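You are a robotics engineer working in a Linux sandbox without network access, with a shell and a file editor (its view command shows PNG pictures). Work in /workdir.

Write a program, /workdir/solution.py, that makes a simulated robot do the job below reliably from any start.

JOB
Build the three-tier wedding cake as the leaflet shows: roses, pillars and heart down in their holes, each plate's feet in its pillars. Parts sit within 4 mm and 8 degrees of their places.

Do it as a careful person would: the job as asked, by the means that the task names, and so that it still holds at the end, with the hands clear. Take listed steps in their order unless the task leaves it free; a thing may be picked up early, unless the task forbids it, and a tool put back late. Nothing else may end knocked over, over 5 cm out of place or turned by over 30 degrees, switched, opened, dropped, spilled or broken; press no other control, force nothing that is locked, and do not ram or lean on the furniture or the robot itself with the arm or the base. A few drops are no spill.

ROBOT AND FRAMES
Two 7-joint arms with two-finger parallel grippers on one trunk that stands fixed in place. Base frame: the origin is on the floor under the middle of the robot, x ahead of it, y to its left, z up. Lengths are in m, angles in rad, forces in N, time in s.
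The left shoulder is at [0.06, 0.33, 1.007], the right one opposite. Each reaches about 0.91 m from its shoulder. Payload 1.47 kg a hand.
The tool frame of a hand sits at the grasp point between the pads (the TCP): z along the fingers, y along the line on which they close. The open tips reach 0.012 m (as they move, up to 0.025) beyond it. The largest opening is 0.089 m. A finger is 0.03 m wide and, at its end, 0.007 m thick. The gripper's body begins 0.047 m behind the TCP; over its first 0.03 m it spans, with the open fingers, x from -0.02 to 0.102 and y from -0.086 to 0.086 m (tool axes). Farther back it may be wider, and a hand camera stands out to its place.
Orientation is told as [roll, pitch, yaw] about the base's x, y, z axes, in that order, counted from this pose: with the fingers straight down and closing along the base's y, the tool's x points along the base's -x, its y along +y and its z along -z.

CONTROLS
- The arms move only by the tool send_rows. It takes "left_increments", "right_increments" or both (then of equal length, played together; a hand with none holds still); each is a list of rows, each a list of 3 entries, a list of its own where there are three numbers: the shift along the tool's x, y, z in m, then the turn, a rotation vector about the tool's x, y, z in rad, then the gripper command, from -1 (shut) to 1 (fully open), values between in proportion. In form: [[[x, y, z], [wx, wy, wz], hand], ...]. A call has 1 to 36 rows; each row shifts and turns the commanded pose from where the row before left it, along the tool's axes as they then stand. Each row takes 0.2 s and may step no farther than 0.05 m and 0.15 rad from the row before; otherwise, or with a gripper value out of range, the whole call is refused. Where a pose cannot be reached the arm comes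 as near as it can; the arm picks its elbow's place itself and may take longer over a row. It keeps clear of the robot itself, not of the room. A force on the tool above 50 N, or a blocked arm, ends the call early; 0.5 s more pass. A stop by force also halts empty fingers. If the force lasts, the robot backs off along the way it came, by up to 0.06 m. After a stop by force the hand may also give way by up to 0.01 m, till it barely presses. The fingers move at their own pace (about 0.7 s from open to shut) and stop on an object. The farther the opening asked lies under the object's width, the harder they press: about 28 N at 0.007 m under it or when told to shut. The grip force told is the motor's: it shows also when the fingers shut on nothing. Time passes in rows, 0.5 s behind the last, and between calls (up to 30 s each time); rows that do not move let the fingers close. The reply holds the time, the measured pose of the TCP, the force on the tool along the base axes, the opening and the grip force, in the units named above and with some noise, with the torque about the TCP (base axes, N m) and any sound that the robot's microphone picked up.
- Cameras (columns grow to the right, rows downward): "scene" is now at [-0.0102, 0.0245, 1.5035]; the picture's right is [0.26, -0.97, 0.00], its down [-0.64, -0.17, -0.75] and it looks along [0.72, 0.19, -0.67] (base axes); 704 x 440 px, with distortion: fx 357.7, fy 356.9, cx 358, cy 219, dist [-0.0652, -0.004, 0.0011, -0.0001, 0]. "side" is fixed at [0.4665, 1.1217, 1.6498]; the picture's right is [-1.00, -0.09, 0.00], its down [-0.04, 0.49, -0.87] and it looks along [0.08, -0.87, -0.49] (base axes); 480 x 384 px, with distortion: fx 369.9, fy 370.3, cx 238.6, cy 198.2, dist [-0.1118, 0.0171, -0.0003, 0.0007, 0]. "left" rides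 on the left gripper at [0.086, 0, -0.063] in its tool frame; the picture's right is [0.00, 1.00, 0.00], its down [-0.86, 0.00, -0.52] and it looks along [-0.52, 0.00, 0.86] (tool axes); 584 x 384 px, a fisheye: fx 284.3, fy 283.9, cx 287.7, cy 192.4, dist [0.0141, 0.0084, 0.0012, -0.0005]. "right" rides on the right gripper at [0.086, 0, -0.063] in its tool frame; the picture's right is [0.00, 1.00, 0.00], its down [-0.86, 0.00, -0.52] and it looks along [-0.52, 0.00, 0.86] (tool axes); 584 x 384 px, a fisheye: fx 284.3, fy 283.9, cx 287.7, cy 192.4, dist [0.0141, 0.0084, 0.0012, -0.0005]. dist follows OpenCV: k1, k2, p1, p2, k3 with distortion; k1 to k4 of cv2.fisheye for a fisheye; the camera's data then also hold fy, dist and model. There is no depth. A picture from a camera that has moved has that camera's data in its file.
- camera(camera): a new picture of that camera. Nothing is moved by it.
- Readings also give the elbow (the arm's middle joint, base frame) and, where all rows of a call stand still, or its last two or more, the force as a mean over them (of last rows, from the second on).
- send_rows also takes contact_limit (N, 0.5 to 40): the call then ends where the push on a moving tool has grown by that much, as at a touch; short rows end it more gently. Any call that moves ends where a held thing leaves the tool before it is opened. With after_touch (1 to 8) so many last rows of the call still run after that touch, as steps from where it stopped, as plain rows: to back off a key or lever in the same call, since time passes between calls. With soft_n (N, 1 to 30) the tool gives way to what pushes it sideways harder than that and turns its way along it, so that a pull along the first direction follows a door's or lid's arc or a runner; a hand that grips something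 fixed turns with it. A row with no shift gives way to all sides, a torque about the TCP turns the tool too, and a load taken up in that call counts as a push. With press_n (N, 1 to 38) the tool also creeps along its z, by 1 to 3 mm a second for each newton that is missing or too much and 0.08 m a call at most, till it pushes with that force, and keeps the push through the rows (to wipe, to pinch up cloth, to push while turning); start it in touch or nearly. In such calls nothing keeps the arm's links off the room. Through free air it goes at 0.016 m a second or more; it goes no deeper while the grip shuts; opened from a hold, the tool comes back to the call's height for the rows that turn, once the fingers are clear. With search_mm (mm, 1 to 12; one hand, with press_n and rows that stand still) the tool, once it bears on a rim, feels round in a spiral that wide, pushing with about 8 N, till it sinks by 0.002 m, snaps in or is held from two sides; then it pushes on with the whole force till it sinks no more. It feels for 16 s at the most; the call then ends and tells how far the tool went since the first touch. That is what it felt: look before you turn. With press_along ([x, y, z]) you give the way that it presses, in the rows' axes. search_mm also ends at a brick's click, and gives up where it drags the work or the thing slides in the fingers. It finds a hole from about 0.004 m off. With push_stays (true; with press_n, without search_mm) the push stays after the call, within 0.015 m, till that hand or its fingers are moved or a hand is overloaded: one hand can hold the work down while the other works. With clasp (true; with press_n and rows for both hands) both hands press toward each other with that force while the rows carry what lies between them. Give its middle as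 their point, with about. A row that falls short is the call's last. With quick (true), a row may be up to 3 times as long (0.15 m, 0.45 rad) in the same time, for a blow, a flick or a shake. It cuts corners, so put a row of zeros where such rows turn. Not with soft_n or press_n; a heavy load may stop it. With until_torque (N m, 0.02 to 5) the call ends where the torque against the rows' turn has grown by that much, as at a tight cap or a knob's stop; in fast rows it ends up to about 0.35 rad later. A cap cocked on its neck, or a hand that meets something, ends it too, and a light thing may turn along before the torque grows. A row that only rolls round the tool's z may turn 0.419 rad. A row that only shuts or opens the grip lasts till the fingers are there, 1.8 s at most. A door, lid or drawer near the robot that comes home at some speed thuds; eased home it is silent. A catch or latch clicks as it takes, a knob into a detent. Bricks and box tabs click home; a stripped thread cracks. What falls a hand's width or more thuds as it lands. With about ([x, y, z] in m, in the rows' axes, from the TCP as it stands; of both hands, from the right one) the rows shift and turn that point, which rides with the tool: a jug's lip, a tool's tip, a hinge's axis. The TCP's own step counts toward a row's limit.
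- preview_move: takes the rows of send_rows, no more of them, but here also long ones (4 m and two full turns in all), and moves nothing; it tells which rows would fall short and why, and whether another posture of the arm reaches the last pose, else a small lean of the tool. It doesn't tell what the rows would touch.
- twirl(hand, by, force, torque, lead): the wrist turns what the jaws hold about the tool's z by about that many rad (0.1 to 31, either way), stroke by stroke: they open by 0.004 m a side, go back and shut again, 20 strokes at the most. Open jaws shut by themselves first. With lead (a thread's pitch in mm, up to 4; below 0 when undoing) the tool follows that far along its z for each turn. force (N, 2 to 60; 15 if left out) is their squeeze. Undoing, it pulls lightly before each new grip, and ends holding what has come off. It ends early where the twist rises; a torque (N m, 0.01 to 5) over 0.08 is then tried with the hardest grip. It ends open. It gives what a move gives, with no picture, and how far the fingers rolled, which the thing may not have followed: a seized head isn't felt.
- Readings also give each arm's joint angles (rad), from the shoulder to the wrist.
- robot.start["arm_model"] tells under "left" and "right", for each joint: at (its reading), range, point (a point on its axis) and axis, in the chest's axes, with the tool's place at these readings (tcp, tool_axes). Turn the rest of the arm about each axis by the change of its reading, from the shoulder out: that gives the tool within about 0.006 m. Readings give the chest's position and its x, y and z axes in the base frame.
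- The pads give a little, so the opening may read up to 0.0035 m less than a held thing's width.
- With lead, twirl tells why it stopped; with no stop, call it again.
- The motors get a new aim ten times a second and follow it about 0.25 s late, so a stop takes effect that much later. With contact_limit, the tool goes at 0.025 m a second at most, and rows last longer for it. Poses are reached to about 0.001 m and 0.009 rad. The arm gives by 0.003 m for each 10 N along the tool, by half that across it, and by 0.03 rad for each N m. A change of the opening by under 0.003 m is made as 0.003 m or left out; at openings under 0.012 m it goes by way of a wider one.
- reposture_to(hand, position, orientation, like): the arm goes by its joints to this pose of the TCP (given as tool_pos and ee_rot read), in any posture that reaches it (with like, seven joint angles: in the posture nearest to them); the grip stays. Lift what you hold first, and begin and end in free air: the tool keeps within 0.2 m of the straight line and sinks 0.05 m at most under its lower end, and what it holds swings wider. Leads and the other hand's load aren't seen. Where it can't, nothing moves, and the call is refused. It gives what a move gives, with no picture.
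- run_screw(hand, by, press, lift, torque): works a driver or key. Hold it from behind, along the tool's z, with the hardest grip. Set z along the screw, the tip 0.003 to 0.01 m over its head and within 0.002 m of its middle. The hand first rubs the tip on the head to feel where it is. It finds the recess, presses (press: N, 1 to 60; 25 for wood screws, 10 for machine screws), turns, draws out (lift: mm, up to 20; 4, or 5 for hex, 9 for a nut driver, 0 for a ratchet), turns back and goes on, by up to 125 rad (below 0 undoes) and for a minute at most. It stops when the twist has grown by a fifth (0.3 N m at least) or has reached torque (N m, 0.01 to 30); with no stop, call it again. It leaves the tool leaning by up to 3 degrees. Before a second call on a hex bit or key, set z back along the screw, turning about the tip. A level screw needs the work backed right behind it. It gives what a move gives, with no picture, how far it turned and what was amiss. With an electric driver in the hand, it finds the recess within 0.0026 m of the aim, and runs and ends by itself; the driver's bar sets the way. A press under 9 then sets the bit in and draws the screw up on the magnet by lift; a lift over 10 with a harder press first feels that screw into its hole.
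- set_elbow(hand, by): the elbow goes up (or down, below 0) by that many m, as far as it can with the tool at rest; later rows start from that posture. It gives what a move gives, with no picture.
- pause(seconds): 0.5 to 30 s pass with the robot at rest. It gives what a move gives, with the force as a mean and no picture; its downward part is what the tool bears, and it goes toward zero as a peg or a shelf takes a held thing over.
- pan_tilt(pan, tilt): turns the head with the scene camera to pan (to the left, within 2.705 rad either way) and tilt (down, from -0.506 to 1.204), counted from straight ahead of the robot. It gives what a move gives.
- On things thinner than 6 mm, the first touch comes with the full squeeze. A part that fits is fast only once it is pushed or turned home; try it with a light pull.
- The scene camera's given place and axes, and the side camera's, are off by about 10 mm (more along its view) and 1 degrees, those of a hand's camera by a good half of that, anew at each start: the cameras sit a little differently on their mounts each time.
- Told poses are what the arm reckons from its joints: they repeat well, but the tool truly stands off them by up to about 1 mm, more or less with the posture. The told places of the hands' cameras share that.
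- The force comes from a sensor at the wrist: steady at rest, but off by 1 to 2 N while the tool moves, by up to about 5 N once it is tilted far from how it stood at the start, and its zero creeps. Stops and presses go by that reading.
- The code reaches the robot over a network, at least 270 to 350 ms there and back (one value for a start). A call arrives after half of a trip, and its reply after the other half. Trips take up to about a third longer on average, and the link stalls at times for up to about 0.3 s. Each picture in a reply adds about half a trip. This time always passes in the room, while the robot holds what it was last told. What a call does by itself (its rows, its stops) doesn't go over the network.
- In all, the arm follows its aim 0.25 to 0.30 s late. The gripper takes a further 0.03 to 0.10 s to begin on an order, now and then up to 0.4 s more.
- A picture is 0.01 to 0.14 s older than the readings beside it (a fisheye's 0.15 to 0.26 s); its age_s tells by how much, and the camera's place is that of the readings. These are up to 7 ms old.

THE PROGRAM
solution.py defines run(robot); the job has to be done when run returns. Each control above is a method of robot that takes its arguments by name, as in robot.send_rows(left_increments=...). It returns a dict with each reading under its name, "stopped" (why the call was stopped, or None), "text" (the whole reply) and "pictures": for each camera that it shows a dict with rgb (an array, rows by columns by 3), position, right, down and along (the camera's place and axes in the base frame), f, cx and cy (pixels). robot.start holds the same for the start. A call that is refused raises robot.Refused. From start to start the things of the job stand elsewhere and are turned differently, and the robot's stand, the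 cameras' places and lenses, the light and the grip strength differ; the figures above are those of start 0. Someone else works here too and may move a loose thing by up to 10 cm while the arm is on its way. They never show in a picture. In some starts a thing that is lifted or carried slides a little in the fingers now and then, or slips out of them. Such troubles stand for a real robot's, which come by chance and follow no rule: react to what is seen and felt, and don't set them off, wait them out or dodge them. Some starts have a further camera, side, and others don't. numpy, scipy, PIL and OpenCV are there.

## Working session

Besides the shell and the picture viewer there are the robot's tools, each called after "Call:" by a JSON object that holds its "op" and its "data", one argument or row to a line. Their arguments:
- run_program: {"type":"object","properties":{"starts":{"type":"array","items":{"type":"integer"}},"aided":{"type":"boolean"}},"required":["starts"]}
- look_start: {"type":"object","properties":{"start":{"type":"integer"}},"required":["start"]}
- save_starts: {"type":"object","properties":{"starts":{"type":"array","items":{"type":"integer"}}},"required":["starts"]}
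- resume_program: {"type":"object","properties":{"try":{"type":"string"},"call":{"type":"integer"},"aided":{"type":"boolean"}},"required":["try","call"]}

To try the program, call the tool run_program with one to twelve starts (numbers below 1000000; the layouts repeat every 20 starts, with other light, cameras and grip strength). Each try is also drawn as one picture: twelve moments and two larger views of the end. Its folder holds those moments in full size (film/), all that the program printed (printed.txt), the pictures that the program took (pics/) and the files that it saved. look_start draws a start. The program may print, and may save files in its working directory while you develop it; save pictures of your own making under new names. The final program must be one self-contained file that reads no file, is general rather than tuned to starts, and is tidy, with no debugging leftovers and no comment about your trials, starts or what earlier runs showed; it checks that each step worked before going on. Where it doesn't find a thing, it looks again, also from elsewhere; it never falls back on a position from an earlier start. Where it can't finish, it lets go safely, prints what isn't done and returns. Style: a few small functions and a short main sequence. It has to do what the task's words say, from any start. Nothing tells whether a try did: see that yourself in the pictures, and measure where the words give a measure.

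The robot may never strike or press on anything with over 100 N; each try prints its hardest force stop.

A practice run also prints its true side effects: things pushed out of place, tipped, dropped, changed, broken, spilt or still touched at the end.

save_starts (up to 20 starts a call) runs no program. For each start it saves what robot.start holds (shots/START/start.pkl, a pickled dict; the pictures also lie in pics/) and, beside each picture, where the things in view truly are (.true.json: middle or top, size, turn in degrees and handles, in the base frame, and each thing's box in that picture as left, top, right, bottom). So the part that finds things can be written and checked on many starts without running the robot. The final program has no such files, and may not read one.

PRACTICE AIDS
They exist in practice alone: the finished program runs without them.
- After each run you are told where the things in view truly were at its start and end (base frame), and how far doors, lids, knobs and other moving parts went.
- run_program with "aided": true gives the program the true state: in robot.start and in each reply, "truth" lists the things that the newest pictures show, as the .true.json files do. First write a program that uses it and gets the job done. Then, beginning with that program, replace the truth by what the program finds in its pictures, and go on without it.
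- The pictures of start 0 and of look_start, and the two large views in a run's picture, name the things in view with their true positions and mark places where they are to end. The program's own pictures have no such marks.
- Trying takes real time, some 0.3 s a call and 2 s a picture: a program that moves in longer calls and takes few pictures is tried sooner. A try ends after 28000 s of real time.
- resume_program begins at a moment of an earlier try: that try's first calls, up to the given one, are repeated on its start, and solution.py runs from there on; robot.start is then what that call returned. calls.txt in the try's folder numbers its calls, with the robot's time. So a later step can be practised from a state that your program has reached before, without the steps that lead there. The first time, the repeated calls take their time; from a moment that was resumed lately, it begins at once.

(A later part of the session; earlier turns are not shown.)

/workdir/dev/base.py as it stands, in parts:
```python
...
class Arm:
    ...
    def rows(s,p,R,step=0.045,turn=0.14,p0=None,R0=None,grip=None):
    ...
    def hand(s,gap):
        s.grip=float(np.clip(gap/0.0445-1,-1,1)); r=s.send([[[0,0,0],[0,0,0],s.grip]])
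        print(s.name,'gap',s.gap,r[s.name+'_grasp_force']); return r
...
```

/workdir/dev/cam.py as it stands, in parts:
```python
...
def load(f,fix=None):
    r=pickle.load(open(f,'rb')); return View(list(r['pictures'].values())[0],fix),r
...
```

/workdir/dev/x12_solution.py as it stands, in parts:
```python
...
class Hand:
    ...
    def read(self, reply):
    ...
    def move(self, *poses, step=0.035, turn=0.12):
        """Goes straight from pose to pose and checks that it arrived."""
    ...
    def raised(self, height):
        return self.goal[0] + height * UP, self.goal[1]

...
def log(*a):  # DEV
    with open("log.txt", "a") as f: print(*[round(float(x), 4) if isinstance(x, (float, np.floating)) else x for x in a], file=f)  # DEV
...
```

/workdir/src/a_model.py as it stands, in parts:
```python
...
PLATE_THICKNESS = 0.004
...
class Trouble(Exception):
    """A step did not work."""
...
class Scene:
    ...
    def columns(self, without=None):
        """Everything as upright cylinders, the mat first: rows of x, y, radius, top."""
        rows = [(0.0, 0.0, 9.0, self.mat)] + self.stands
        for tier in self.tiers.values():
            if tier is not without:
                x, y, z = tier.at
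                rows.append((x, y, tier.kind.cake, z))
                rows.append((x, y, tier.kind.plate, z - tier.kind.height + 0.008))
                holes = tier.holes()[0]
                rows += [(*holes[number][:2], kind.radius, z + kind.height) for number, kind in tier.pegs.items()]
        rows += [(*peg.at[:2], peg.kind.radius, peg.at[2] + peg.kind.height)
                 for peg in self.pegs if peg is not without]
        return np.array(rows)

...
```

```bash
cd /workdir && cat src/e_tier.py; cat src/z_dev.py; cat src/x15.py
```

```text
# ---------------------------------------------------------------- tiers

SLOWLY = dict(step=0.004, turn=0.04)
LIFT = 0.05  # how far a tier is lifted before it is carried
HOVER = 0.012  # how far over its seat a tier is lined up


class Rim:
    """The place on a standing tier's plate where a hand takes it, and the hand's poses there.

    The riser is so low that the hand has to come in steeply, with the fingers passing beside the cake.
    """

    BITE = 0.027  # how far the lower finger's inner edge reaches past the rim

    def __init__(self, hand, tier, heading=radians(32), steep=radians(34), bite=BITE):
        self.kind, self.side, self.heading = tier.kind, hand.side, -hand.side * heading
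        self.steep, self.bite, self.gap = steep, bite, max(0.016, 0.0085 + self.BITE * np.tan(steep))
        plate, cake = tier.kind.plate, tier.kind.cake + 0.0024
        reach = self.BITE * np.cos(steep) + self.gap * np.sin(steep)
        slant = np.arccos((plate ** 2 + reach ** 2 - cake ** 2) / (2 * plate * reach))
        self.inward = level(self.heading - self.side * slant)
        self.span = plate + tier.kind.riser - 0.003
        beside = level(self.heading - self.side * np.pi / 2)
        self.edge = tier.at - tier.kind.height * UP + (self.span - plate) * self.inward + 0.002 * beside
        self.lean = self.slide = self.push = self.swing = 0.0  # of the plate, and of the fingers on the plate

    def pose(self, tip=0.0, rise=0.0, gap=PLATE_THICKNESS, pitch=0.0):
        """The lower finger under the rim, with the plate tipped over the riser's far edge."""
        tipped = turned(np.cross(UP, self.inward) * tip)
        rim = self.edge - (self.span - self.slide - self.push) * tipped @ self.inward + rise * UP
        axes = tipped @ aim(self.heading - self.side * self.swing, np.pi / 2 - pitch, -self.side * np.pi / 2)
        return rim - axes @ [-FINGER_HALF_WIDTH, -self.side * gap / 2, tip_length(gap) - self.bite], axes

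    def around(self):
        """The open fingers over and under the rim, as the plate rests now."""
        return self.pose(self.lean, -0.0025 if self.lean else -0.0015, self.gap, self.steep)


def watch(hand, target):
    """Takes up a pose that shows a tier's top at this place."""
    hand.travel(facing(target, aim(hand.heading_to(target), radians(52)), 0.21, up=13))
    hand.set_gap(0.0)


def measure_tier(view, tier, loose=False):
    """A tier's pose from a view of it. Only a loose one may lean or stand at another height."""
    rough = search_tier(view, tier.kind, grid(tier.at, 0.11, 0.001), tier.yaw) if tier.kind.pillars else None
    if rough:
        tier = shifted(tier, np.r_[(rough.at - tier.at) * [1, 1, loose], 0, 0, rough.yaw - tier.yaw])
    rise, lean = (0.005, 0.05) if loose and rough else (0.0002, 1e-4)
    for within in (0.007 if rough else 0.02, 0.004):
        sightings = sight_holes(view, tier, within)
        if not sightings:
            raise Trouble(f"the {tier.kind.name} is not where it should be")
        tier = fit_tier(tier, sightings, np.array([0.01, 0.01, rise, lean, lean, 0.05]))
    if not tier.kind.pillars:
        tier.axes = turned((garland_yaw(view, tier) - tier.yaw) * UP) @ tier.axes
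    log("measured", tier.kind.name, tier.at, np.degrees(turn_of(tier.axes)), len(sightings), abs(misfit(tier, sightings)).max())  # DEV
    return tier


def measure_sockets(view, below, pillar):
    """The middle of the four pillars' tops."""
    shifts = grid(pillar.height * UP, 0.026, 0.0003)
    score = np.mean([socket_score(view, pillar, hole + shifts) for hole in below.pillar_holes()], axis=0)
    value, shift = peak(score * (norm(shifts[..., :2], axis=-1) < 0.01), shifts)
    log("sockets", value, shift * 1e3)  # DEV
    if value < 0.35:
        raise Trouble(f"the {pillar.name}s are not where they should be")
    return below.at + shift


def slid_off(tier, downhill, lean):
    """A copy of a tier that has slid this way till it rests on its riser's edge and the mat."""
    kind, turn = tier.kind, np.cross(UP, downhill) * lean
    edge = kind.riser * downhill - kind.height * UP
    top = (RISER_HEIGHT / np.sin(lean) - kind.plate) * downhill + kind.height * UP
    return shifted(tier, np.r_[edge + turned(turn) @ top, turn])


def measure_lean(view, tier):
    """The pose of a tier that leans on its riser, or None if it stands on it."""
    poses = [slid_off(tier, level(radians(angle)), radians(lean))
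             for angle, lean in product(range(0, 360, 3), np.arange(11, 26, 0.5))]
    best = max([tier] + poses, key=lambda pose: outline_score(view, pose))
    log("lean", outline_score(view, best), outline_score(view, tier), best.at, np.degrees([np.arccos(best.axes[2, 2]), bearing(best.axes[:, 2])]))  # DEV
    if best is tier:
        return None
    sightings = sight_holes(view, best, 0.012)
    if not sightings:
        raise Trouble(f"the {tier.kind.name} is not at its riser any more")
    return fit_tier(best, sightings, np.array([0.005, 0.005, 0.002, 0.03, 0.03, 0.2]))


def choose_rim(hand, tier):
    """Looks at a waiting tier. Returns where to take it, and the hand's pose for that."""
    view = hand.look()
    leaning = tier.handled and measure_lean(view, tier)
    if not leaning:
        tier.settle(measure_tier(view, tier))
        rim = Rim(hand, tier)
        return rim, rim.around()
    options, tilt = [], leaning.axes @ turned(-leaning.yaw * UP)
    for heading, steep, bite in product(radians((32, 38, 44, 50)), radians((4, 10, 16, 22, 28)), (0.016, 0.012)):
        rim = Rim(hand, tier, heading, steep, bite)
        place, axes = rim.around()
        entry = leaning.at + tilt @ (place - tier.at - 0.002 * rim.inward), tilt @ axes
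        gaps = hand.gaps(entry, rim.gap, tier)
        if gaps[0] > 0.002 and gaps.min() > -0.004 and hand.arm.posture(*entry) is not None:
            options.append((min(gaps.min(), 0.002) + bite / 2 - 0.01 * (heading + steep), rim, entry))
    if not options:
        raise Trouble(f"the {tier.kind.name} lies too low for the fingers")
    log("leaning", leaning.at, np.degrees([np.arccos(leaning.axes[2, 2]), bearing(leaning.axes[:, 2]), leaning.yaw]), [(np.degrees([o[1].heading, o[1].steep]).round().tolist(), o[1].bite, round(float(hand.gaps(o[2], o[1].gap, tier).min()) * 1e3, 1)) for o in sorted(options, key=lambda o: -o[0])[:3]])  # DEV
    return max(options, key=lambda option: option[0])[1:]


def reach_rim(hand, rim, entry):
    """Brings the fingers over and under the rim."""
    place, axes = entry
    outside = place + 0.027 * axes[:, 0]
    hand.set_gap(rim.gap)
    hand.travel((outside + 0.1 * UP, axes))
    hand.move((outside, axes), step=0.015)
    hand.move(entry, step=0.003)
    hand.look()  # DEV


def lean_tier(hand, rim):
    """Tips the pinched tier up and slides it over its riser's edge till it leans on the mat."""
    hand.move(rim.pose(np.arcsin(0.026 / rim.span)), **SLOWLY)
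    if hand.gap < 0.002:
        raise Trouble(f"the {rim.kind.name}'s rim was not gripped")
    rim.lean, rim.steep, rim.gap = np.arcsin(0.024 / rim.kind.plate), radians(3), 0.012
    slide = rim.span - 2 * rim.kind.plate + RISER_HEIGHT / np.sin(rim.lean)
    rim.slide = slide / 2
    hand.move(rim.pose(rim.lean - radians(1.5)), **SLOWLY)
    rim.slide = slide


def let_rest(hand, rim):
    """Lets go of the leaning tier, with the strain taken off its plate first."""
    hand.move(rim.pose(rim.lean, 0.002), **SLOWLY)
    hand.release(rim.gap)


def deepen_bite(hand, rim):
    """Takes the leaning tier's rim again over its whole width, till a trial lift leaves it firm."""
    for push in 0.095 * rim.kind.plate + np.array([0.0, 0.003, 0.006]):
        let_rest(hand, rim)
        hand.look()  # DEV
        poses, grips = [], [(rim.push, rim.swing, rim.bite), (push, radians(12), rim.BITE)]
        for rim.push, rim.swing, rim.bite in np.linspace(*grips, 4):
            poses.append(rim.around())
        hand.move(*poses, step=0.002, turn=0.025)
        hand.look()  # DEV
        hand.opening = 0.0
        hand.move(rim.pose(rim.lean))
        if hand.gap < PLATE_THICKNESS - 0.0002:
            raise Trouble(f"the {rim.kind.name} slid away from the fingers")
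        hand.move(rim.pose(rim.lean / 2, 0.02), **SLOWLY)
        log("NOTE bite", push, hand.gap) if push > 0.096 * rim.kind.plate or hand.gap > 0.0042 else None  # DEV
        if hand.gap < 0.0044:
            return


def lift_tier(hand, tier, rim):
    """Pinches the rim and lifts the tier level. Returns where it is likely to be then."""
    kind, tier.handled = tier.kind, True
    hand.set_gap(0.0)
    lean_tier(hand, rim)
    deepen_bite(hand, rim)
    hand.move(rim.pose(rise=LIFT), **SLOWLY)
    if not 0.002 < hand.gap < 0.0052:
        hand.look()  # DEV
        raise Trouble(f"the {kind.name} is not held firmly")
    plate = tier.at + (rim.slide + rim.push + 0.008) * rim.inward + (LIFT - kind.height) * UP
    outline = box_points((-kind.plate, kind.plate), (-kind.plate, kind.plate), (-FOOT_LENGTH, 0.0))
    outline = plate + outline[norm(outline[:, :2], axis=1) < kind.plate + 0.005]
    hand.load, hand.load_points = tier, (outline - hand.place) @ hand.axes
    return Tier(kind, plate + kind.height * UP, tier.yaw + hand.side * radians(6))


def put_back(hand, rim):
    """Rests the tier on its riser again, if the fingers still have it, and draws them out."""
    hand.set_gap(0.0)
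    if hand.gap > 0.002:
        if hand.load:
            hand.carry(rim.pose(rise=LIFT))
        if rim.lean:
            let_rest(hand, rim)
        hand.move(rim.around(), **SLOWLY)
    hand.release(rim.gap)
    hand.move((hand.goal[0] + 0.027 * hand.goal[1][:, 0], hand.goal[1]), step=0.006)


def bringing(hand, tier, goal, rise):
    """The hand's pose that brings the tier it holds to so far over a goal."""
    turn = goal.axes @ tier.axes.T
    return goal.at + rise * UP - turn @ (tier.at - hand.goal[0]), turn @ hand.goal[1]


def hover_tier(hand, helper, goal, over_hand):
    """Steers the held tier to just over a goal by the other hand's camera.

    A single hole doesn't tell its height; that is taken to be `over_hand` above the hand's.
    """
    for _ in range(2):
        expected = Tier(goal.kind, np.r_[goal.at[:2], hand.place[2] + over_hand], goal.yaw)
        seen = measure_tier(helper.look(), expected, loose=True)
        log("  held", (hand.axes.T @ (seen.at - hand.place) * 1e3).round(1))  # DEV
        hand.move(bringing(hand, seen, goal, HOVER), step=0.004, turn=0.02)


def seat_tier(hand, helper, lifted, goal):
    """Lowers the held tier's feet into the sockets and lets go. Returns the tier as it is seen then."""
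    hand.carry(bringing(hand, lifted, goal, 2 * HOVER))
    hand.look()  # DEV
    over_hand = goal.kind.height - PLATE_THICKNESS / 2
    for offset in probe_offsets()[:1] + probe_offsets()[:13]:
        hover_tier(hand, helper, shifted(goal, np.r_[offset, 0, 0, 0]), over_hand)
        hovering = hand.goal
        hand.follow(between(hovering, hand.raised(-HOVER - 0.003), 0.001, 1), contact_limit=4)
        short = hand.place[2] - hovering[0][2] + HOVER
        log("tier down", short * 1e3)  # DEV
        if short < FOOT_LENGTH / 2:
            hand.set_gap(0.014)
            seen = measure_tier(helper.look(), goal, loose=True)
            log("tier error", (seen.at - goal.at) * 1e3)  # DEV
            if norm(seen.at - goal.at) < 0.0035 and norm(turn_of(seen.axes @ goal.axes.T)[:2]) < radians(1.5):
                return seen
            hand.set_gap(0.0)
        elif short > FOOT_LENGTH - 0.001:  # the feet stand on the pillars' rims, which tells their height
            over_hand -= min(short - FOOT_LENGTH - 0.0005, 0.003)
        hand.move(hovering, **SLOWLY)
    raise Trouble(f"the {goal.kind.name}'s feet did not go into the pillars")


def place_tier(hands, tier, below, pillar):
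    """Stands a tier on the pillars of the one below, or else back on its riser."""
    if tier.placed:
        return
    log("=== tier", tier.kind.name)  # DEV
    hand, helper = nearer_first(hands, tier.at)
    watch(hand, tier.at)
    watch(helper, below.at + (pillar.height + tier.kind.height - 0.005) * UP)
    goal = Tier(tier.kind, measure_sockets(helper.look(), below, pillar) + tier.kind.height * UP, below.yaw)
    rim, entry = choose_rim(hand, tier)
    reach_rim(hand, rim, entry)
    try:
        seen = seat_tier(hand, helper, lift_tier(hand, tier, rim), goal)
    except Trouble:
        put_back(hand, rim)
        raise
    tier.settle(seen)
    tier.at[2], tier.placed = goal.at[2], True
    hand.release(0.014)
    outward = level(bearing(hand.place - tier.at))
    hand.move((hand.goal[0] + 0.05 * outward, hand.goal[1]), step=0.008)
    if norm(measure_tier(helper.look(), tier, loose=True).at - tier.at) > 0.004:
        raise Trouble(f"the {tier.kind.name} shifted as the hand left it")
    checkpoint(hands, tier.kind.name)  # DEV


# ---------------------------------------------------------------- the job

ATTEMPTS = 6


def build(hands, scene):
    """The leaflet's steps in their order. Steps that are done already are passed over."""
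    bottom, middle, top = (scene.tiers[kind] for kind in (BOTTOM, MIDDLE, TOP))
    fill_holes(hands, bottom, {0: RED, 1: PINK, 2: PINK, 3: PINK, 4: PINK})
    fill_holes(hands, bottom, dict.fromkeys(range(5, 9), LONG))
    place_tier(hands, middle, bottom, LONG)
    fill_holes(hands, middle, dict.fromkeys(range(4), YELLOW))
    fill_holes(hands, middle, dict.fromkeys(range(4, 8), SHORT))
    place_tier(hands, top, middle, SHORT)
    fill_holes(hands, top, {0: HEART})


def withdraw(robot, hands):
    """Opens the fingers a little and takes both hands away."""
    for hand in hands:
        with suppress(Trouble, robot.Refused):
            hand.release(max(hand.opening, hand.gap + 0.01))
            hand.rest(back_out=0.04)


def report(scene):
    undone = [f"{scene.left_over(kind)} x {kind.name}" for kind in PEG_KINDS if scene.left_over(kind)]
    undone += [kind.name for kind in (MIDDLE, TOP) if not scene.is_placed(kind)]
    print("Not in place: " + ", ".join(undone) if undone else "The cake is built.")


def run(robot):
    if RESUME: return run_resumed(robot)  # DEV
    scene = Scene()
    hands = [Hand(robot, name, scene) for name in ("left", "right")]
    for attempt in range(ATTEMPTS):
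        try:
            survey(hands, scene, attempt)
            build(hands, scene)
            break
        except (Trouble, robot.Refused) as trouble:
            print("Trouble:", trouble)
            log("TROUBLE", trouble)  # DEV
            for hand in hands: hand.look()  # DEV
            robot.camera(camera="scene")  # DEV
        finally:
            withdraw(robot, hands)
    report(scene)


import pickle  # DEV
np.set_printoptions(precision=4, suppress=True, linewidth=220)  # DEV
KEPT = [0]  # DEV
def log(*a):  # DEV
    with open("log.txt", "a") as f: print(*[round(float(x), 4) if isinstance(x, (float, np.floating)) else x for x in a], file=f)  # DEV
def keep(hand, view):  # DEV
    KEPT[0] += 1; log("   picture", KEPT[0], hand.name)  # DEV
    pickle.dump(dict(picture=view.picture, name=hand.name, pose=hand.pose, gap=hand.gap, mount=hand.mount, offset=hand.offset, white=hand.white), open("v%03d.pkl" % KEPT[0], "wb"))  # DEV
RESUME = None  # DEV
def checkpoint(hands, name):  # DEV
    sc = hands[0].scene  # DEV
    d = dict(mat=sc.mat, stands=sc.stands, tiers=[(t.kind.name, t.at, t.axes, t.placed, {n: k.name for n, k in t.pegs.items()}) for t in sc.tiers.values()], pegs=[(p.kind.name, p.at, p.yaw) for p in sc.pegs],  # DEV
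             hands=[(h.mount, h.offset, h.white, h.opening, h.arm.__dict__) for h in hands])  # DEV
    pickle.dump(d, open("state_%s.pkl" % name.replace(" ", "_"), "wb")); log("CHECKPOINT", name, max(h.reply["clock"] for h in hands))  # DEV
def resumed(robot):  # DEV
    import base64; d = pickle.loads(base64.b64decode(RESUME)); sc = Scene(); sc.mat, sc.stands = d["mat"], d["stands"]  # DEV
    K = {k.name: k for k in (RED, PINK, YELLOW, LONG, SHORT, HEART, BOTTOM, MIDDLE, TOP)}  # DEV
    for n, at, axes, placed, pegs in d["tiers"]: t = sc.tiers[K[n]] = Tier(K[n], at, 0); t.axes, t.placed, t.pegs = axes, placed, {i: K[k] for i, k in pegs.items()}; t.handled = placed and n != BOTTOM.name  # DEV
    for n, at, yaw in d["pegs"]: p = Peg(K[n], at); p.yaw = yaw; sc.pegs.append(p)  # DEV
    sc.stands = [s for s in sc.stands if s[2] != 0.035] + [(*t.at[:2], t.kind.riser, sc.mat + RISER_HEIGHT) for t in sc.tiers.values() if not t.placed]  # DEV
    hands, reply = [], robot.pause(seconds=0.5)  # DEV
    for name, (mount, offset, white, opening, arm) in zip(("left", "right"), d["hands"]):  # DEV
        h = Hand.__new__(Hand); h.robot, h.name, h.scene, h.mount, h.offset, h.white, h.opening = robot, name, sc, mount, offset, white, opening  # DEV
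        h.calibrated = True; h.arm = Arm.__new__(Arm); h.arm.__dict__ = arm; h.side = h.arm.side; h.load, h.load_points = None, np.zeros((0, 3)); h.read(reply); h.goal = h.pose; hands.append(h)  # DEV
    return hands  # DEV
def run_resumed(robot):  # DEV
    hands = resumed(robot); scene = hands[0].scene  # DEV
    for attempt in range(ATTEMPTS):  # DEV
        try:  # DEV
            if attempt: survey(hands, scene, attempt)  # DEV
            build(hands, scene); break  # DEV
        except (Trouble, robot.Refused) as trouble:  # DEV
            print("Trouble:", trouble); log("TROUBLE", trouble)  # DEV
            for hand in hands: hand.look()  # DEV
            robot.camera(camera="scene")  # DEV
        finally:  # DEV
            withdraw(robot, hands)  # DEV
    report(scene)  # DEV


_place, _hover = place_tier, hover_tier
LEFT = {MIDDLE: 2, TOP: 4}
def hover_tier(hand, helper, goal, over_hand):
    kind = goal.kind
    seen = measure_tier(helper.look(), Tier(kind, np.r_[goal.at[:2], hand.place[2] + over_hand], goal.yaw), loose=True)
    c = hand.axes.T @ (seen.at - hand.place) * 1e3
    print("%s %.1f/%.0f" % (kind.name[0], kind.plate * 1e3 - np.hypot(c[0] + 15, c[2] - 24), np.degrees(seen.yaw - goal.yaw)), end="; ")
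    _hover(hand, helper, goal, over_hand)
    if LEFT[kind]:
        LEFT[kind] -= 1
        raise Trouble("practice")
def place_tier(hands, tier, below, pillar):
    while True:
        try:
            return _place(hands, tier, below, pillar)
        except Trouble as trouble:
            if str(trouble) != "practice": raise
            log("PRACTICE put back")
```

```bash
cd /workdir && ls; ls runs 2>/dev/null | tail -20; cat dev/tl.sh; cat dev/ends.py
```

```text
dev
mk.sh
pics
runs
shots
solution.py
src
start0
037_start88883
037_start999107
038_start88883
039_start88883
040_start88883
041_start88883
042_start88883
043_start88883
044_start88883
045_start88883
046_start88883
047_start88883
048_start88883
049_start88883
050_start88883
051_start88883
052_start70
052_start71
052_start72
052_start73
#!/bin/bash
grep -E "NOTE|TROUBLE|held|tier (down|error)|^lean|stopped|REFUSED|route" runs/$1/log.txt | cut -c1-${2:-200}
import sys,glob,cv2,numpy as np
ds=sorted(glob.glob('/workdir/runs/%s_start*'%sys.argv[1]), key=lambda d:int(d.split('start')[1]))
tiles=[]
for d in ds:
    im=cv2.imread(sorted(glob.glob(d+'/film/*'))[-1]); h,w=im.shape[:2]
    c=im[int(.14*h):int(.72*h),int(.26*w):int(.66*w)]
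    c=cv2.resize(c,(400,int(400*c.shape[0]/c.shape[1])),interpolation=cv2.INTER_CUBIC)
    c=np.clip(c*(210/np.percentile(c,99)),0,255).astype(np.uint8)
    cv2.putText(c,d.split('_')[-1],(4,18),0,0.6,(0,255,255),2); tiles.append(c)
while len(tiles)%4: tiles.append(tiles[0]*0)
cv2.imwrite('/workdir/dev/m.png',np.vstack([np.hstack(tiles[i:i+4]) for i in range(0,len(tiles),4)])); print(h,w)
```

```bash
cd /workdir && awk '/=== tier/{f=1} /CHECKPOINT (middle|top) tier/{f=0} f' runs/052_start72/log.txt | grep -v "picture" | sed -e 's/ q \[[^]]*\]//' | cut -c1-170 | grep -n "" | awk '/TROUBLE/{print NR}' ; grep -n "TROUBLE" runs/052_start7*/log.txt
```

```text
239
runs/052_start70/log.txt:361:TROUBLE the left arm was stopped (stopped (left hand): the force on the tool passed its limit at 50 N (the readings are from after the stop); the commanded pose is now the measured one)
runs/052_start72/log.txt:796:TROUBLE the right arm did not arrive (stopped in row 5 (right hand): the held thing left the tool; the commanded pose is now the measured one)
```

```bash
cd /workdir && sed -n 715,800p runs/052_start72/log.txt | sed -e 's/ q \[[^]]*\]//' | cut -c1-175; echo; sed -n 345,362p runs/052_start70/log.txt | sed -e 's/ q \[[^]]*\]//' | cut -c1-175
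```

```text
left reposture [0.6721 0.0841 1.113 ] err [ 0.8123 -0.1318  0.2037] dq 0.01 gap 0.0 t 925.6 
left rows 1 at [0.6721 0.0841 1.113 ] err [ 0.8123 -0.1318  0.2037] F [-0.2  0.4 -0.3] gap 0.0 t 926.9 G 18.7 
   picture 125 left
sockets 0.8375 [ 0.3  0.6 46. ]
   picture 126 right
lean 1.1992 0.0129 [ 0.8313 -0.167   0.813 ] [19. 93.]
leaning [ 0.8286 -0.1654  0.8129] [19.    93.    -1.402] [([32.0, 10.0], 0.016, 3.9), ([38.0, 4.0], 0.016, 2.2), ([32.0, 16.0], 0.016, 2.7)]
right rows 1 at [ 0.7152 -0.2386  0.8871] err [ 0.0575  0.1092 -0.2835] F [-0.3 -0.9  1.4] gap 0.0158 t 930.8 G 0.1 
right reposture [ 0.7738 -0.2579  0.8936] err [-0.1186  0.8989 -0.61  ] dq 0.03 gap 0.0158 t 933.9 
right reposture [ 0.8324 -0.2784  0.9009] err [-0.2948  0.4887 -0.1365] dq 0.12 gap 0.0158 t 935.5 
right rows 1 at [ 0.8322 -0.2793  0.9003] err [-0.4948 -0.4113 -0.7365] F [-0.4 -1.   1.4] gap 0.0158 t 937.4 G 0.2 
right rows 7 at [ 0.8331 -0.2784  0.8024] err [0.4052 0.4887 1.3635] F [-0.4 -1.3  1.8] gap 0.0158 t 939.8 G 0.0 
right rows 10 at [ 0.8187 -0.2573  0.7933] err [ 0.1445 -0.0835 -0.0296] F [-0.3 -1.   1.7] gap 0.0158 t 942.6 G 0.0 
   picture 127 right
right rows 1 at [ 0.8192 -0.2551  0.7975] err [0.5722 2.1583 4.1852] F [-0.2  0.1  6.3] gap 0.0043 t 944.9 G 22.3 
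right rows 10 at [ 0.824  -0.2961  0.7961] err [-0.0088  0.2872 -0.6009] F [ 0.  -0.4  2.1] gap 0.004 t 947.9 G 21.3 
right rows 4 at [ 0.8264 -0.2809  0.7977] err [0.0114 1.7845 0.3074] F [-0.2  0.5  2.5] gap 0.004 t 949.6 G 22.4 
right rows 3 at [ 0.8287 -0.2704  0.7967] err [ 0.1123 -0.3778 -0.1702] F [ 0.1 -0.4  1.7] gap 0.004 t 951.1 G 21.9 
right rows 1 at [ 0.8286 -0.2704  0.7967] err [-0.0438 -0.1889 -0.0851] F [-0.4 -1.   1.3] gap 0.0119 t 952.5 G 0.1 
   picture 128 right
right rows 15 at [ 0.8406 -0.256   0.7895] err [-0.6383 -0.6851 -0.3907] F [ 0.1 -0.9  1.2] gap 0.0119 t 957.0 G 0.1 
   picture 129 right
right rows 1 at [ 0.8414 -0.2545  0.7921] err [0.5301 2.3267 3.2301] F [-0.6  1.2  6.7] gap 0.0043 t 958.7 G 22.4 
right rows 5 at [ 0.8402 -0.2619  0.7951] err [-0.0419 -1.4575 -2.5291] F [-0.1 -1.  -0.3] gap 0.004 t 960.7 G 21.8 
right rows 5 at [ 0.8398 -0.2628  0.8155] err [-0.1867 -0.8878 -0.3989] F [-0.1 -1.3 -0.2] gap 0.004 t 962.6 G 21.6 
right rows 31 at [ 0.7894 -0.0379  1.0172] err [-0.6002  1.2086 -2.4992] F [-0.1 -0.7  0. ] gap 0.004 t 970.2 G 22.5 
   picture 130 right
   picture 131 left
garland 0.0022 0.5795
measured top tier [0.786  0.0421 1.0712] [ 0.     0.    -1.348] 1 0.0
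   picture 132 left
garland 0.0022 0.5136
measured top tier [0.786  0.0421 1.0712] [ 0.      0.     -1.4138] 1 0.0
  held [-54.5 -54.4  58.4]
right rows 3 at [ 0.7854 -0.0399  1.0085] err [-0.7303  0.7983 -0.6477] F [-0.1 -0.8 -0.1] gap 0.004 t 973.5 G 22.5 
   picture 133 left
garland 0.0021 0.5185
measured top tier [0.7823 0.0402 1.0625] [ 0.     0.    -1.409] 1 0.0
  held [-54.1 -54.4  58.8]
right rows 1 at [ 0.7858 -0.0406  1.0074] err [-0.0475 -0.039  -0.8227] F [ 0.1 -1.  -0.3] gap 0.004 t 975.2 G 22.3 
right rows 31 at [ 0.8403 -0.2625  0.817 ] err [ 0.3133 -0.5878  1.1011] F [-0.3 -1.7 -0.3] gap 0.004 t 982.9 G 22.1 
right rows 10 at [ 0.8414 -0.257   0.7934] err [ 0.5301 -0.1733  2.5301] F [ 1.  -1.1  3.5] gap 0.004 t 985.8 G 22.3 
right rows 1 at [ 0.8409 -0.2569  0.7931] err [-0.2349  0.0133  0.965 ] F [ 0.  -0.9  1.1] gap 0.0119 t 987.9 G 0.3 
right rows 2 at [ 0.841  -0.2557  0.7897] err [-0.2383 -0.3851 -0.1907] F [ 0.2 -1.1  1.4] gap 0.0119 t 989.2 G 0.1 
right rows 5 at [ 0.86   -0.2737  0.7955] err [-0.0553  0.1316 -0.1817] F [ 0.2 -0.7  1.2] gap 0.0119 t 991.1 G 0.1 
PRACTICE put back
=== tier top tier
right rows 1 at [ 0.8603 -0.2735  0.8259] err [0.2724 0.2658 0.3091] F [ 0.4 -0.8  1.5] gap 0.0119 t 992.6 G 0.1 
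right reposture [ 0.787  -0.2563  0.8571] err [-0.5563 -0.0079  0.4211] dq 0.08 gap 0.0119 t 994.3 
right reposture [ 0.7153 -0.239   0.8884] err [ 0.215  -0.1817  0.633 ] dq 0.03 gap 0.0119 t 996.4 
right rows 1 at [ 0.7155 -0.2387  0.8879] err [0.415  0.1183 0.133 ] F [-0.4 -1.2  1.2] gap 0.0119 t 997.6 G 0.0 
right rows 1 at [ 0.7155 -0.2387  0.8879] err [0.2075 0.0592 0.0665] F [-0.3 -1.3  1.7] gap 0.0 t 998.9 G 20.0 
left reposture [0.6721 0.0841 1.113 ] err [ 0.8123 -0.1318  0.2037] dq 0.01 gap 0.0 t 1000.0 
left rows 1 at [0.6721 0.0841 1.113 ] err [ 0.8123 -0.1318  0.2037] F [-0.3  0.   0.1] gap 0.0 t 1001.1 G 18.4 
   picture 134 left
sockets 0.8412 [ 0.   0.6 46. ]
   picture 135 right
lean 0.9855 0.0102 [ 0.8545 -0.1692  0.8127] [18.5 69. ]
leaning [ 0.8573 -0.1695  0.8129] [18.5    69.     -2.5852] [([32.0, 4.0], 0.016, 3.0), ([32.0, 10.0], 0.016, 2.0), ([38.0, 4.0], 0.016, 4.5)]
right rows 1 at [ 0.7155 -0.2388  0.8879] err [ 0.2075 -0.0408  0.0665] F [-0.4 -1.   1.4] gap 0.0158 t 1004.8 G 0.1 
right rows 1 at [ 0.7144 -0.2389  0.9174] err [-0.8925 -0.1408 -0.4335] F [-0.4 -1.4  1.6] gap 0.0158 t 1006.0 G 0.0 
right reposture [ 0.7864 -0.2618  0.9175] err [ 0.0206 -0.8661 -0.3335] dq 0.14 gap 0.0158 t 1008.4 
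right reposture [ 0.8577 -0.2835  0.9176] err [ 0.2336 -0.3914 -0.2335] dq 0.05 gap 0.0158 t 1009.9 
right rows 1 at [ 0.8574 -0.2834  0.8968] err [-0.0664 -0.2914  0.0004] F [-0.2 -1.3  1.7] gap 0.0158 t 1011.2 G 0.0 
right rows 7 at [ 0.8576 -0.2824  0.7978] err [0.1336 0.7086 1.0004] F [-0.1 -1.2  1.8] gap 0.0158 t 1013.5 G 0.0 
right rows 9 at [ 0.8423 -0.2608  0.791 ] err [-0.1941  0.4136 -0.7555] F [-0.2 -1.2  1.6] gap 0.0158 t 1016.2 G 0.1 
   picture 136 right
right rows 1 at [ 0.8425 -0.261   0.791 ] err [ 0.1029  0.0068 -0.3778] F [-0.1 -1.3  1.9] gap 0.004 t 1018.0 G 22.5 
right rows 11 at [ 0.8237 -0.2966  0.797 ] err [ 0.5333 -0.3626  0.3165] F [ 0.1 -1.1  1.8] gap 0.004 t 1021.1 G 22.5 
right rows 4 at [ 0.8259 -0.282   0.7979] err [0.1578 0.5712 0.5277] F [-0.3 -0.9  2.3] gap 0.004 t 1022.9 G 21.9 
right rows 4 at [ 0.8283 -0.2708  0.7968] err [ 0.1777 -0.8578 -0.0485] F [-0.2  0.3  2.3] gap 0.004 t 1025.4 G 21.5 
right rows 1 at [ 0.8283 -0.27    0.7961] err [ 0.0889  0.3711 -0.7242] F [-0.1 -1.3  1.6] gap 0.0119 t 1027.5 G 0.0 
   picture 137 right
right rows 15 at [ 0.8405 -0.2559  0.7899] err [-0.3617 -0.6389  0.0833] F [ 0.3 -1.   3.2] gap 0.0125 t 1032.0 G 0.9 
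   picture 138 right
right rows 1 at [ 0.8399 -0.2543  0.7892] err [-0.5734  2.4692  0.4035] F [ 0.5 -0.2  4.6] gap 0.005 t 1034.3 G 22.4 
right rows 5 at [ 0.8398 -0.2613  0.7967] err [ 0.0043 -0.9347 -0.8918] F [ 0.1 -1.3  0.6] gap 0.0043 t 1036.3 G 21.9 
NOTE bite 0.0062 0.0043
right rows 5 at [ 0.8398 -0.2622  0.8157] err [ 0.2799 -0.3723 -0.1989] F [-0.2 -1.1  1.8] gap 0.0 t 1038.4 G 17.5 stopped in row 5 (right hand): the held thing left the tool;
right rows 1 at [ 0.8398 -0.2623  0.8155] err [ 0.  -0.1 -0.2] F [-0.1 -1.3  1.8] gap 0.0119 t 1039.7 G 0.0 
right rows 5 at [ 0.8586 -0.2813  0.8153] err [ 0.0004  0.2797 -0.346 ] F [-0.1 -1.5  1.9] gap 0.0119 t 1041.6 G 0.1 
TROUBLE the right arm did not arrive (stopped in row 5 (right hand): the held thing left the tool; the commanded pose is now the measured one)
   picture 139 left
   picture 140 right
left rows 1 at [0.6721 0.0841 1.113 ] err [ 0.4062 -0.0659  0.1018] F [-0.4  0.3 -0.3] gap 0.0099 t 1044.5 G 0.1 
left rows 5 at [0.6429 0.0956 1.1371] err [ 0.414  -0.3134 -0.474 ] F [-0.5  0.4 -0.5] gap 0.0099 t 1046.5 G 0.1 

  held [-77.8  55.7  57.8]
left rows 4 at [0.7987 0.1489 0.9022] err [0.2784 0.3752 0.5821] F [ 0.7 -1.2 -3.1] gap 0.004 t 417.6 G 26.3 
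   picture 63 right
measured middle tier [0.7816 0.054  0.9587] [ 0.1975 -0.1658  0.8887] 8 0.0852
  held [-78.   55.1  58. ]
left rows 1 at [0.7984 0.1476 0.9023] err [ 0.186 -0.857  0.194] F [ 0.5 -1.3 -3. ] gap 0.004 t 419.3 G 26.5 
left rows 23 at [0.832  0.3638 0.8142] err [-0.2785  0.7324 -1.0338] F [ 0.6 -1.2 -2.7] gap 0.004 t 425.1 G 26.3 
left rows 8 at [0.8324 0.3593 0.7903] err [-0.0983  0.1034  0.1608] F [ 0.6 -0.6 -1.4] gap 0.004 t 427.6 G 25.5 
left rows 1 at [0.8325 0.3584 0.7904] err [ 0.0508 -0.8483  0.1804] F [ 0.7 -1.1  0.1] gap 0.012 t 428.9 G 0.0 
left rows 2 at [0.8323 0.3579 0.7889] err [-0.3868 -0.095  -0.3913] F [ 0.5 -0.6 -0.4] gap 0.012 t 430.1 G 0.0 
left rows 5 at [0.8518 0.3761 0.7943] err [ 0.5051 -0.5175  0.0143] F [ 0.5 -1.1 -0.1] gap 0.012 t 431.9 G 0.1 
PRACTICE put back
=== tier middle tier
left rows 2 at [0.8513 0.3765 0.8597] err [-0.2474  0.1413  0.4071] F [ 0.5 -0.8  0.1] gap 0.012 t 433.9 G 0.0 
left reposture [0.7769 0.3483 0.8752] err [-0.1906 -0.5415  0.0026] dq 0.07 gap 0.012 t 435.8 
left reposture [0.7624 0.3236 0.8462] err [ 59.7662   2.2757 -44.9019] dq 0.9 gap 0.012 t 437.2 stopped (left hand): the force on the tool passed its limit at 50 N (the readin
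TROUBLE the left arm was stopped (stopped (left hand): the force on the tool passed its limit at 50 N (the readings are from after the stop); the commanded pose is now the mea
   picture 64 left
```

```bash
cd /workdir && cat > dev/show.py <<'E'
import sys,pickle,cv2,numpy as np
d=sys.argv[1]; ims=[]
for n in sys.argv[2:]:
    v=pickle.load(open('/workdir/runs/%s/v%03d.pkl'%(d,int(n)),'rb'))
    im=v['picture']['rgb'][...,::-1].copy()
    im=cv2.resize(im[120:384,110:470],None,fx=1.5,fy=1.5,interpolation=cv2.INTER_CUBIC)
    cv2.putText(im,n,(4,18),0,0.6,(0,255,255),2); ims.append(im)
while len(ims)%3: ims.append(ims[0]*0)
cv2.imwrite('/workdir/dev/m.png',np.vstack([np.hstack(ims[i:i+3]) for i in range(0,len(ims),3)]))
E
python dev/show.py 052_start72 127 128 129 136 137 138
```

```text
(no output)
```

View /workdir/dev/m.png

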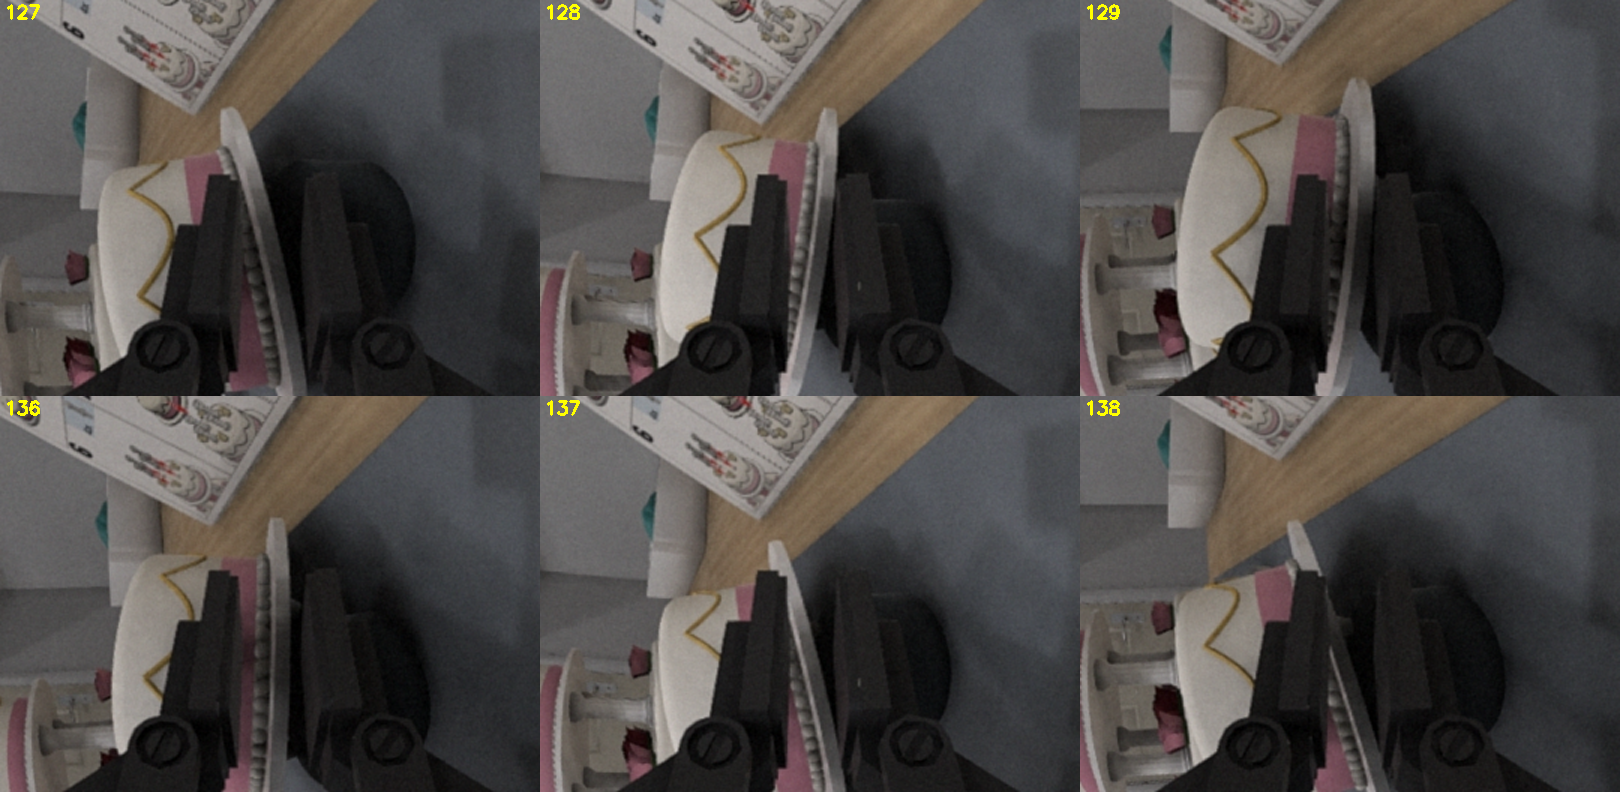

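```bash
cd /workdir && cat > dev/regrip.py <<'E'
import sys,glob,re
for pat in sys.argv[1:]:
  for f in sorted(glob.glob('/workdir/runs/%s_start*/log.txt'%pat)):
    L=[l for l in open(f) if 'picture' not in l]; out=[]; tier=''
    for i,l in enumerate(L):
        if l.startswith('=== tier'): tier=l.split()[2][0]
        m=re.match(r'(left|right) rows (\d+) .* gap (0\.01[12]\d*) ',l)
        if tier and m and int(m.group(2))>=10 and i+3<len(L):
            g=[re.search(r'gap (\S+)',x) for x in L[i:i+4]]
            if all(g[:3]) and float(g[1].group(1))<0.008: out.append(tier+':'+'/'.join('%.1f'%(1e3*float(x.group(1))) if x else '-' for x in g))
        if l.startswith('CHECKPOINT'): tier=''
    print(f.split('/')[-2],' '.join(out))
E
python dev/regrip.py 037 04 049 051 052 036 035
```

```text
049_start88883 m:11.9/4.1/4.1/4.1 m:11.9/4.1/4.3/- m:11.9/4.1/4.1/4.1 t:11.9/3.5/0.0/11.9
051_start88883 
052_start70 m:12.0/4.0/4.0/4.0 m:12.0/4.4/6.0/- m:12.0/4.0/4.0/4.0 t:12.0/4.0/4.0/4.0 t:12.0/4.0/4.0/4.0 t:12.0/4.0/4.0/4.0 t:12.0/4.0/4.0/4.0 t:12.0/4.4/4.0/4.0
052_start71 m:12.0/4.0/4.4/- m:12.0/4.0/4.0/4.4 m:12.0/4.0/4.0/4.0 t:12.0/4.0/4.0/4.0 t:12.0/4.0/4.0/4.0 t:12.0/4.0/4.0/4.0 t:12.0/4.0/4.0/4.0 t:12.0/4.0/4.0/4.0
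052_start72 m:11.9/4.0/4.0/4.0 m:11.9/4.0/4.0/4.0 m:11.9/4.0/4.0/4.0 t:11.9/4.0/4.0/4.0 t:11.9/4.3/4.0/4.0 t:12.5/5.0/4.3/- t:11.9/4.0/4.0/4.0 t:11.9/4.0/4.0/4.0 t:11.6/4.0/4.0/4.0
052_start73 m:12.0/3.9/3.9/3.9 m:12.0/3.9/3.9/3.9 m:12.0/3.9/3.9/3.9 t:12.0/3.9/3.9/3.9 t:12.0/3.9/3.9/3.9 t:12.0/3.9/3.9/3.9 t:12.0/3.9/3.9/3.9 t:12.0/3.9/3.9/3.9
```

```bash
cd /workdir && for d in runs/0[2-5]*_start*; do [ -f $d/log.txt ] && grep -A1 "^  held" $d/log.txt | grep -o "gap [0-9.]*" | sort | uniq -c | sort -k3 | head -1 | awk '{print $3}'; done | sort | uniq -c; ls runs/037_start4100; head -c 600 runs/037_start4100/calls.txt
```

```text
      2 0.0038
      3 0.0039
     18 0.004
      5 0.0041
calls.txt
film
film.png
pics
printed.txt
solution.py
1 1.5 s send_rows
2 6.8 s send_rows
3 8.4 s send_rows
4 13.4 s send_rows
5 15.5 s reposture_to
6 17.8 s reposture_to
7 18.9 s send_rows
8 19.2 s camera
9 21.6 s reposture_to
10 22.7 s send_rows
11 23.0 s camera
12 24.8 s reposture_to
13 25.9 s send_rows
14 26.2 s camera
15 28.7 s reposture_to
16 29.8 s send_rows
17 30.1 s camera
18 33.0 s send_rows
19 33.4 s camera
20 37.5 s send_rows
21 37.9 s camera
22 40.1 s send_rows
23 40.4 s camera
24 42.9 s send_rows
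25 43.3 s camera
26 45.1 s send_rows
27 45.5 s camera
28 47.6 s send_rows
29 51.3 s reposture_to
30 52.4 s send_rows
31 54.3 s reposture_t
```

```bash
cd /workdir && grep -H "Trouble" runs/0[23][0-9]_start*/printed.txt | cut -c6-170 | tail -40; ls -d runs/0[23][0-9]_start* | wc -l
```

```text
027_start35/printed.txt:Trouble: the left arm did not arrive (out of reach)
027_start35/printed.txt:Trouble: the left arm did not arrive (out of reach)
027_start35/printed.txt:Trouble: the top tier's feet did not go into the pillars
027_start35/printed.txt:Trouble: the top tier's feet did not go into the pillars
027_start35/printed.txt:Trouble: the right arm did not arrive (stopped in row 11 (right hand): the held thing left the tool; the commanded pose is now the measured o
027_start35/printed.txt:Trouble: the top tier was not found
037_start88883/printed.txt:Trouble: the right arm did not arrive (stopped in row 8 (right hand): the held thing left the tool; the commanded pose is now the measured
037_start88883/printed.txt:Trouble: the right arm did not arrive (stopped in row 1 (right hand): the arm was blocked; the commanded pose is now the measured one)
037_start88883/printed.txt:Trouble: the top tier was not found
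037_start88883/printed.txt:Trouble: the top tier was not found
037_start88883/printed.txt:Trouble: the top tier was not found
037_start88883/printed.txt:Trouble: the top tier was not found
86
```

```bash
cd /workdir && python - <<'E'
import re
p='src/e_tier.py'; s=open(p).read()
s=s.replace('''        if hand.gap < PLATE_THICKNESS - 0.0002:
            raise Trouble(f"the {rim.kind.name} slid away from the fingers")
''','''        if not -0.00035 < hand.gap - PLATE_THICKNESS < 0.0007:
            raise Trouble(f"the {rim.kind.name}'s rim does not lie flat between the fingers")
''')
s=s.replace('''    hand.move((hand.goal[0] + 0.027 * hand.goal[1][:, 0], hand.goal[1]), step=0.006)


def bringing''','''    hand.move((hand.goal[0] + 0.027 * hand.goal[1][:, 0], hand.goal[1]), step=0.006)
    hand.move(hand.raised(0.1), step=0.015)


def bringing''')
open(p,'w').write(s)
p='src/a_model.py'; s=open(p).read()
s=s.replace('''                holes = tier.holes()[0]
                rows +=''','''                if tier.handled and not tier.placed:  # it may lean on any side of its riser
                    rows.append((x, y, tier.kind.plate + 0.04, z + 0.02))
                holes = tier.holes()[0]
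                rows +=''')
open(p,'w').write(s)
E
./mk.sh x15.py; grep -n "handled" src/[a-e]_*.py
```

```text
1361 solution.py
src/a_model.py:88:        self.pegs, self.placed, self.handled = {}, kind is BOTTOM, False
src/a_model.py:126:        return kind not in self.tiers or not self.tiers[kind].handled
src/a_model.py:140:                if tier.handled and not tier.placed:  # it may lean on any side of its riser
src/e_tier.py:99:    leaning = tier.handled and measure_lean(view, tier)
src/e_tier.py:169:    kind, tier.handled = tier.kind, True
```

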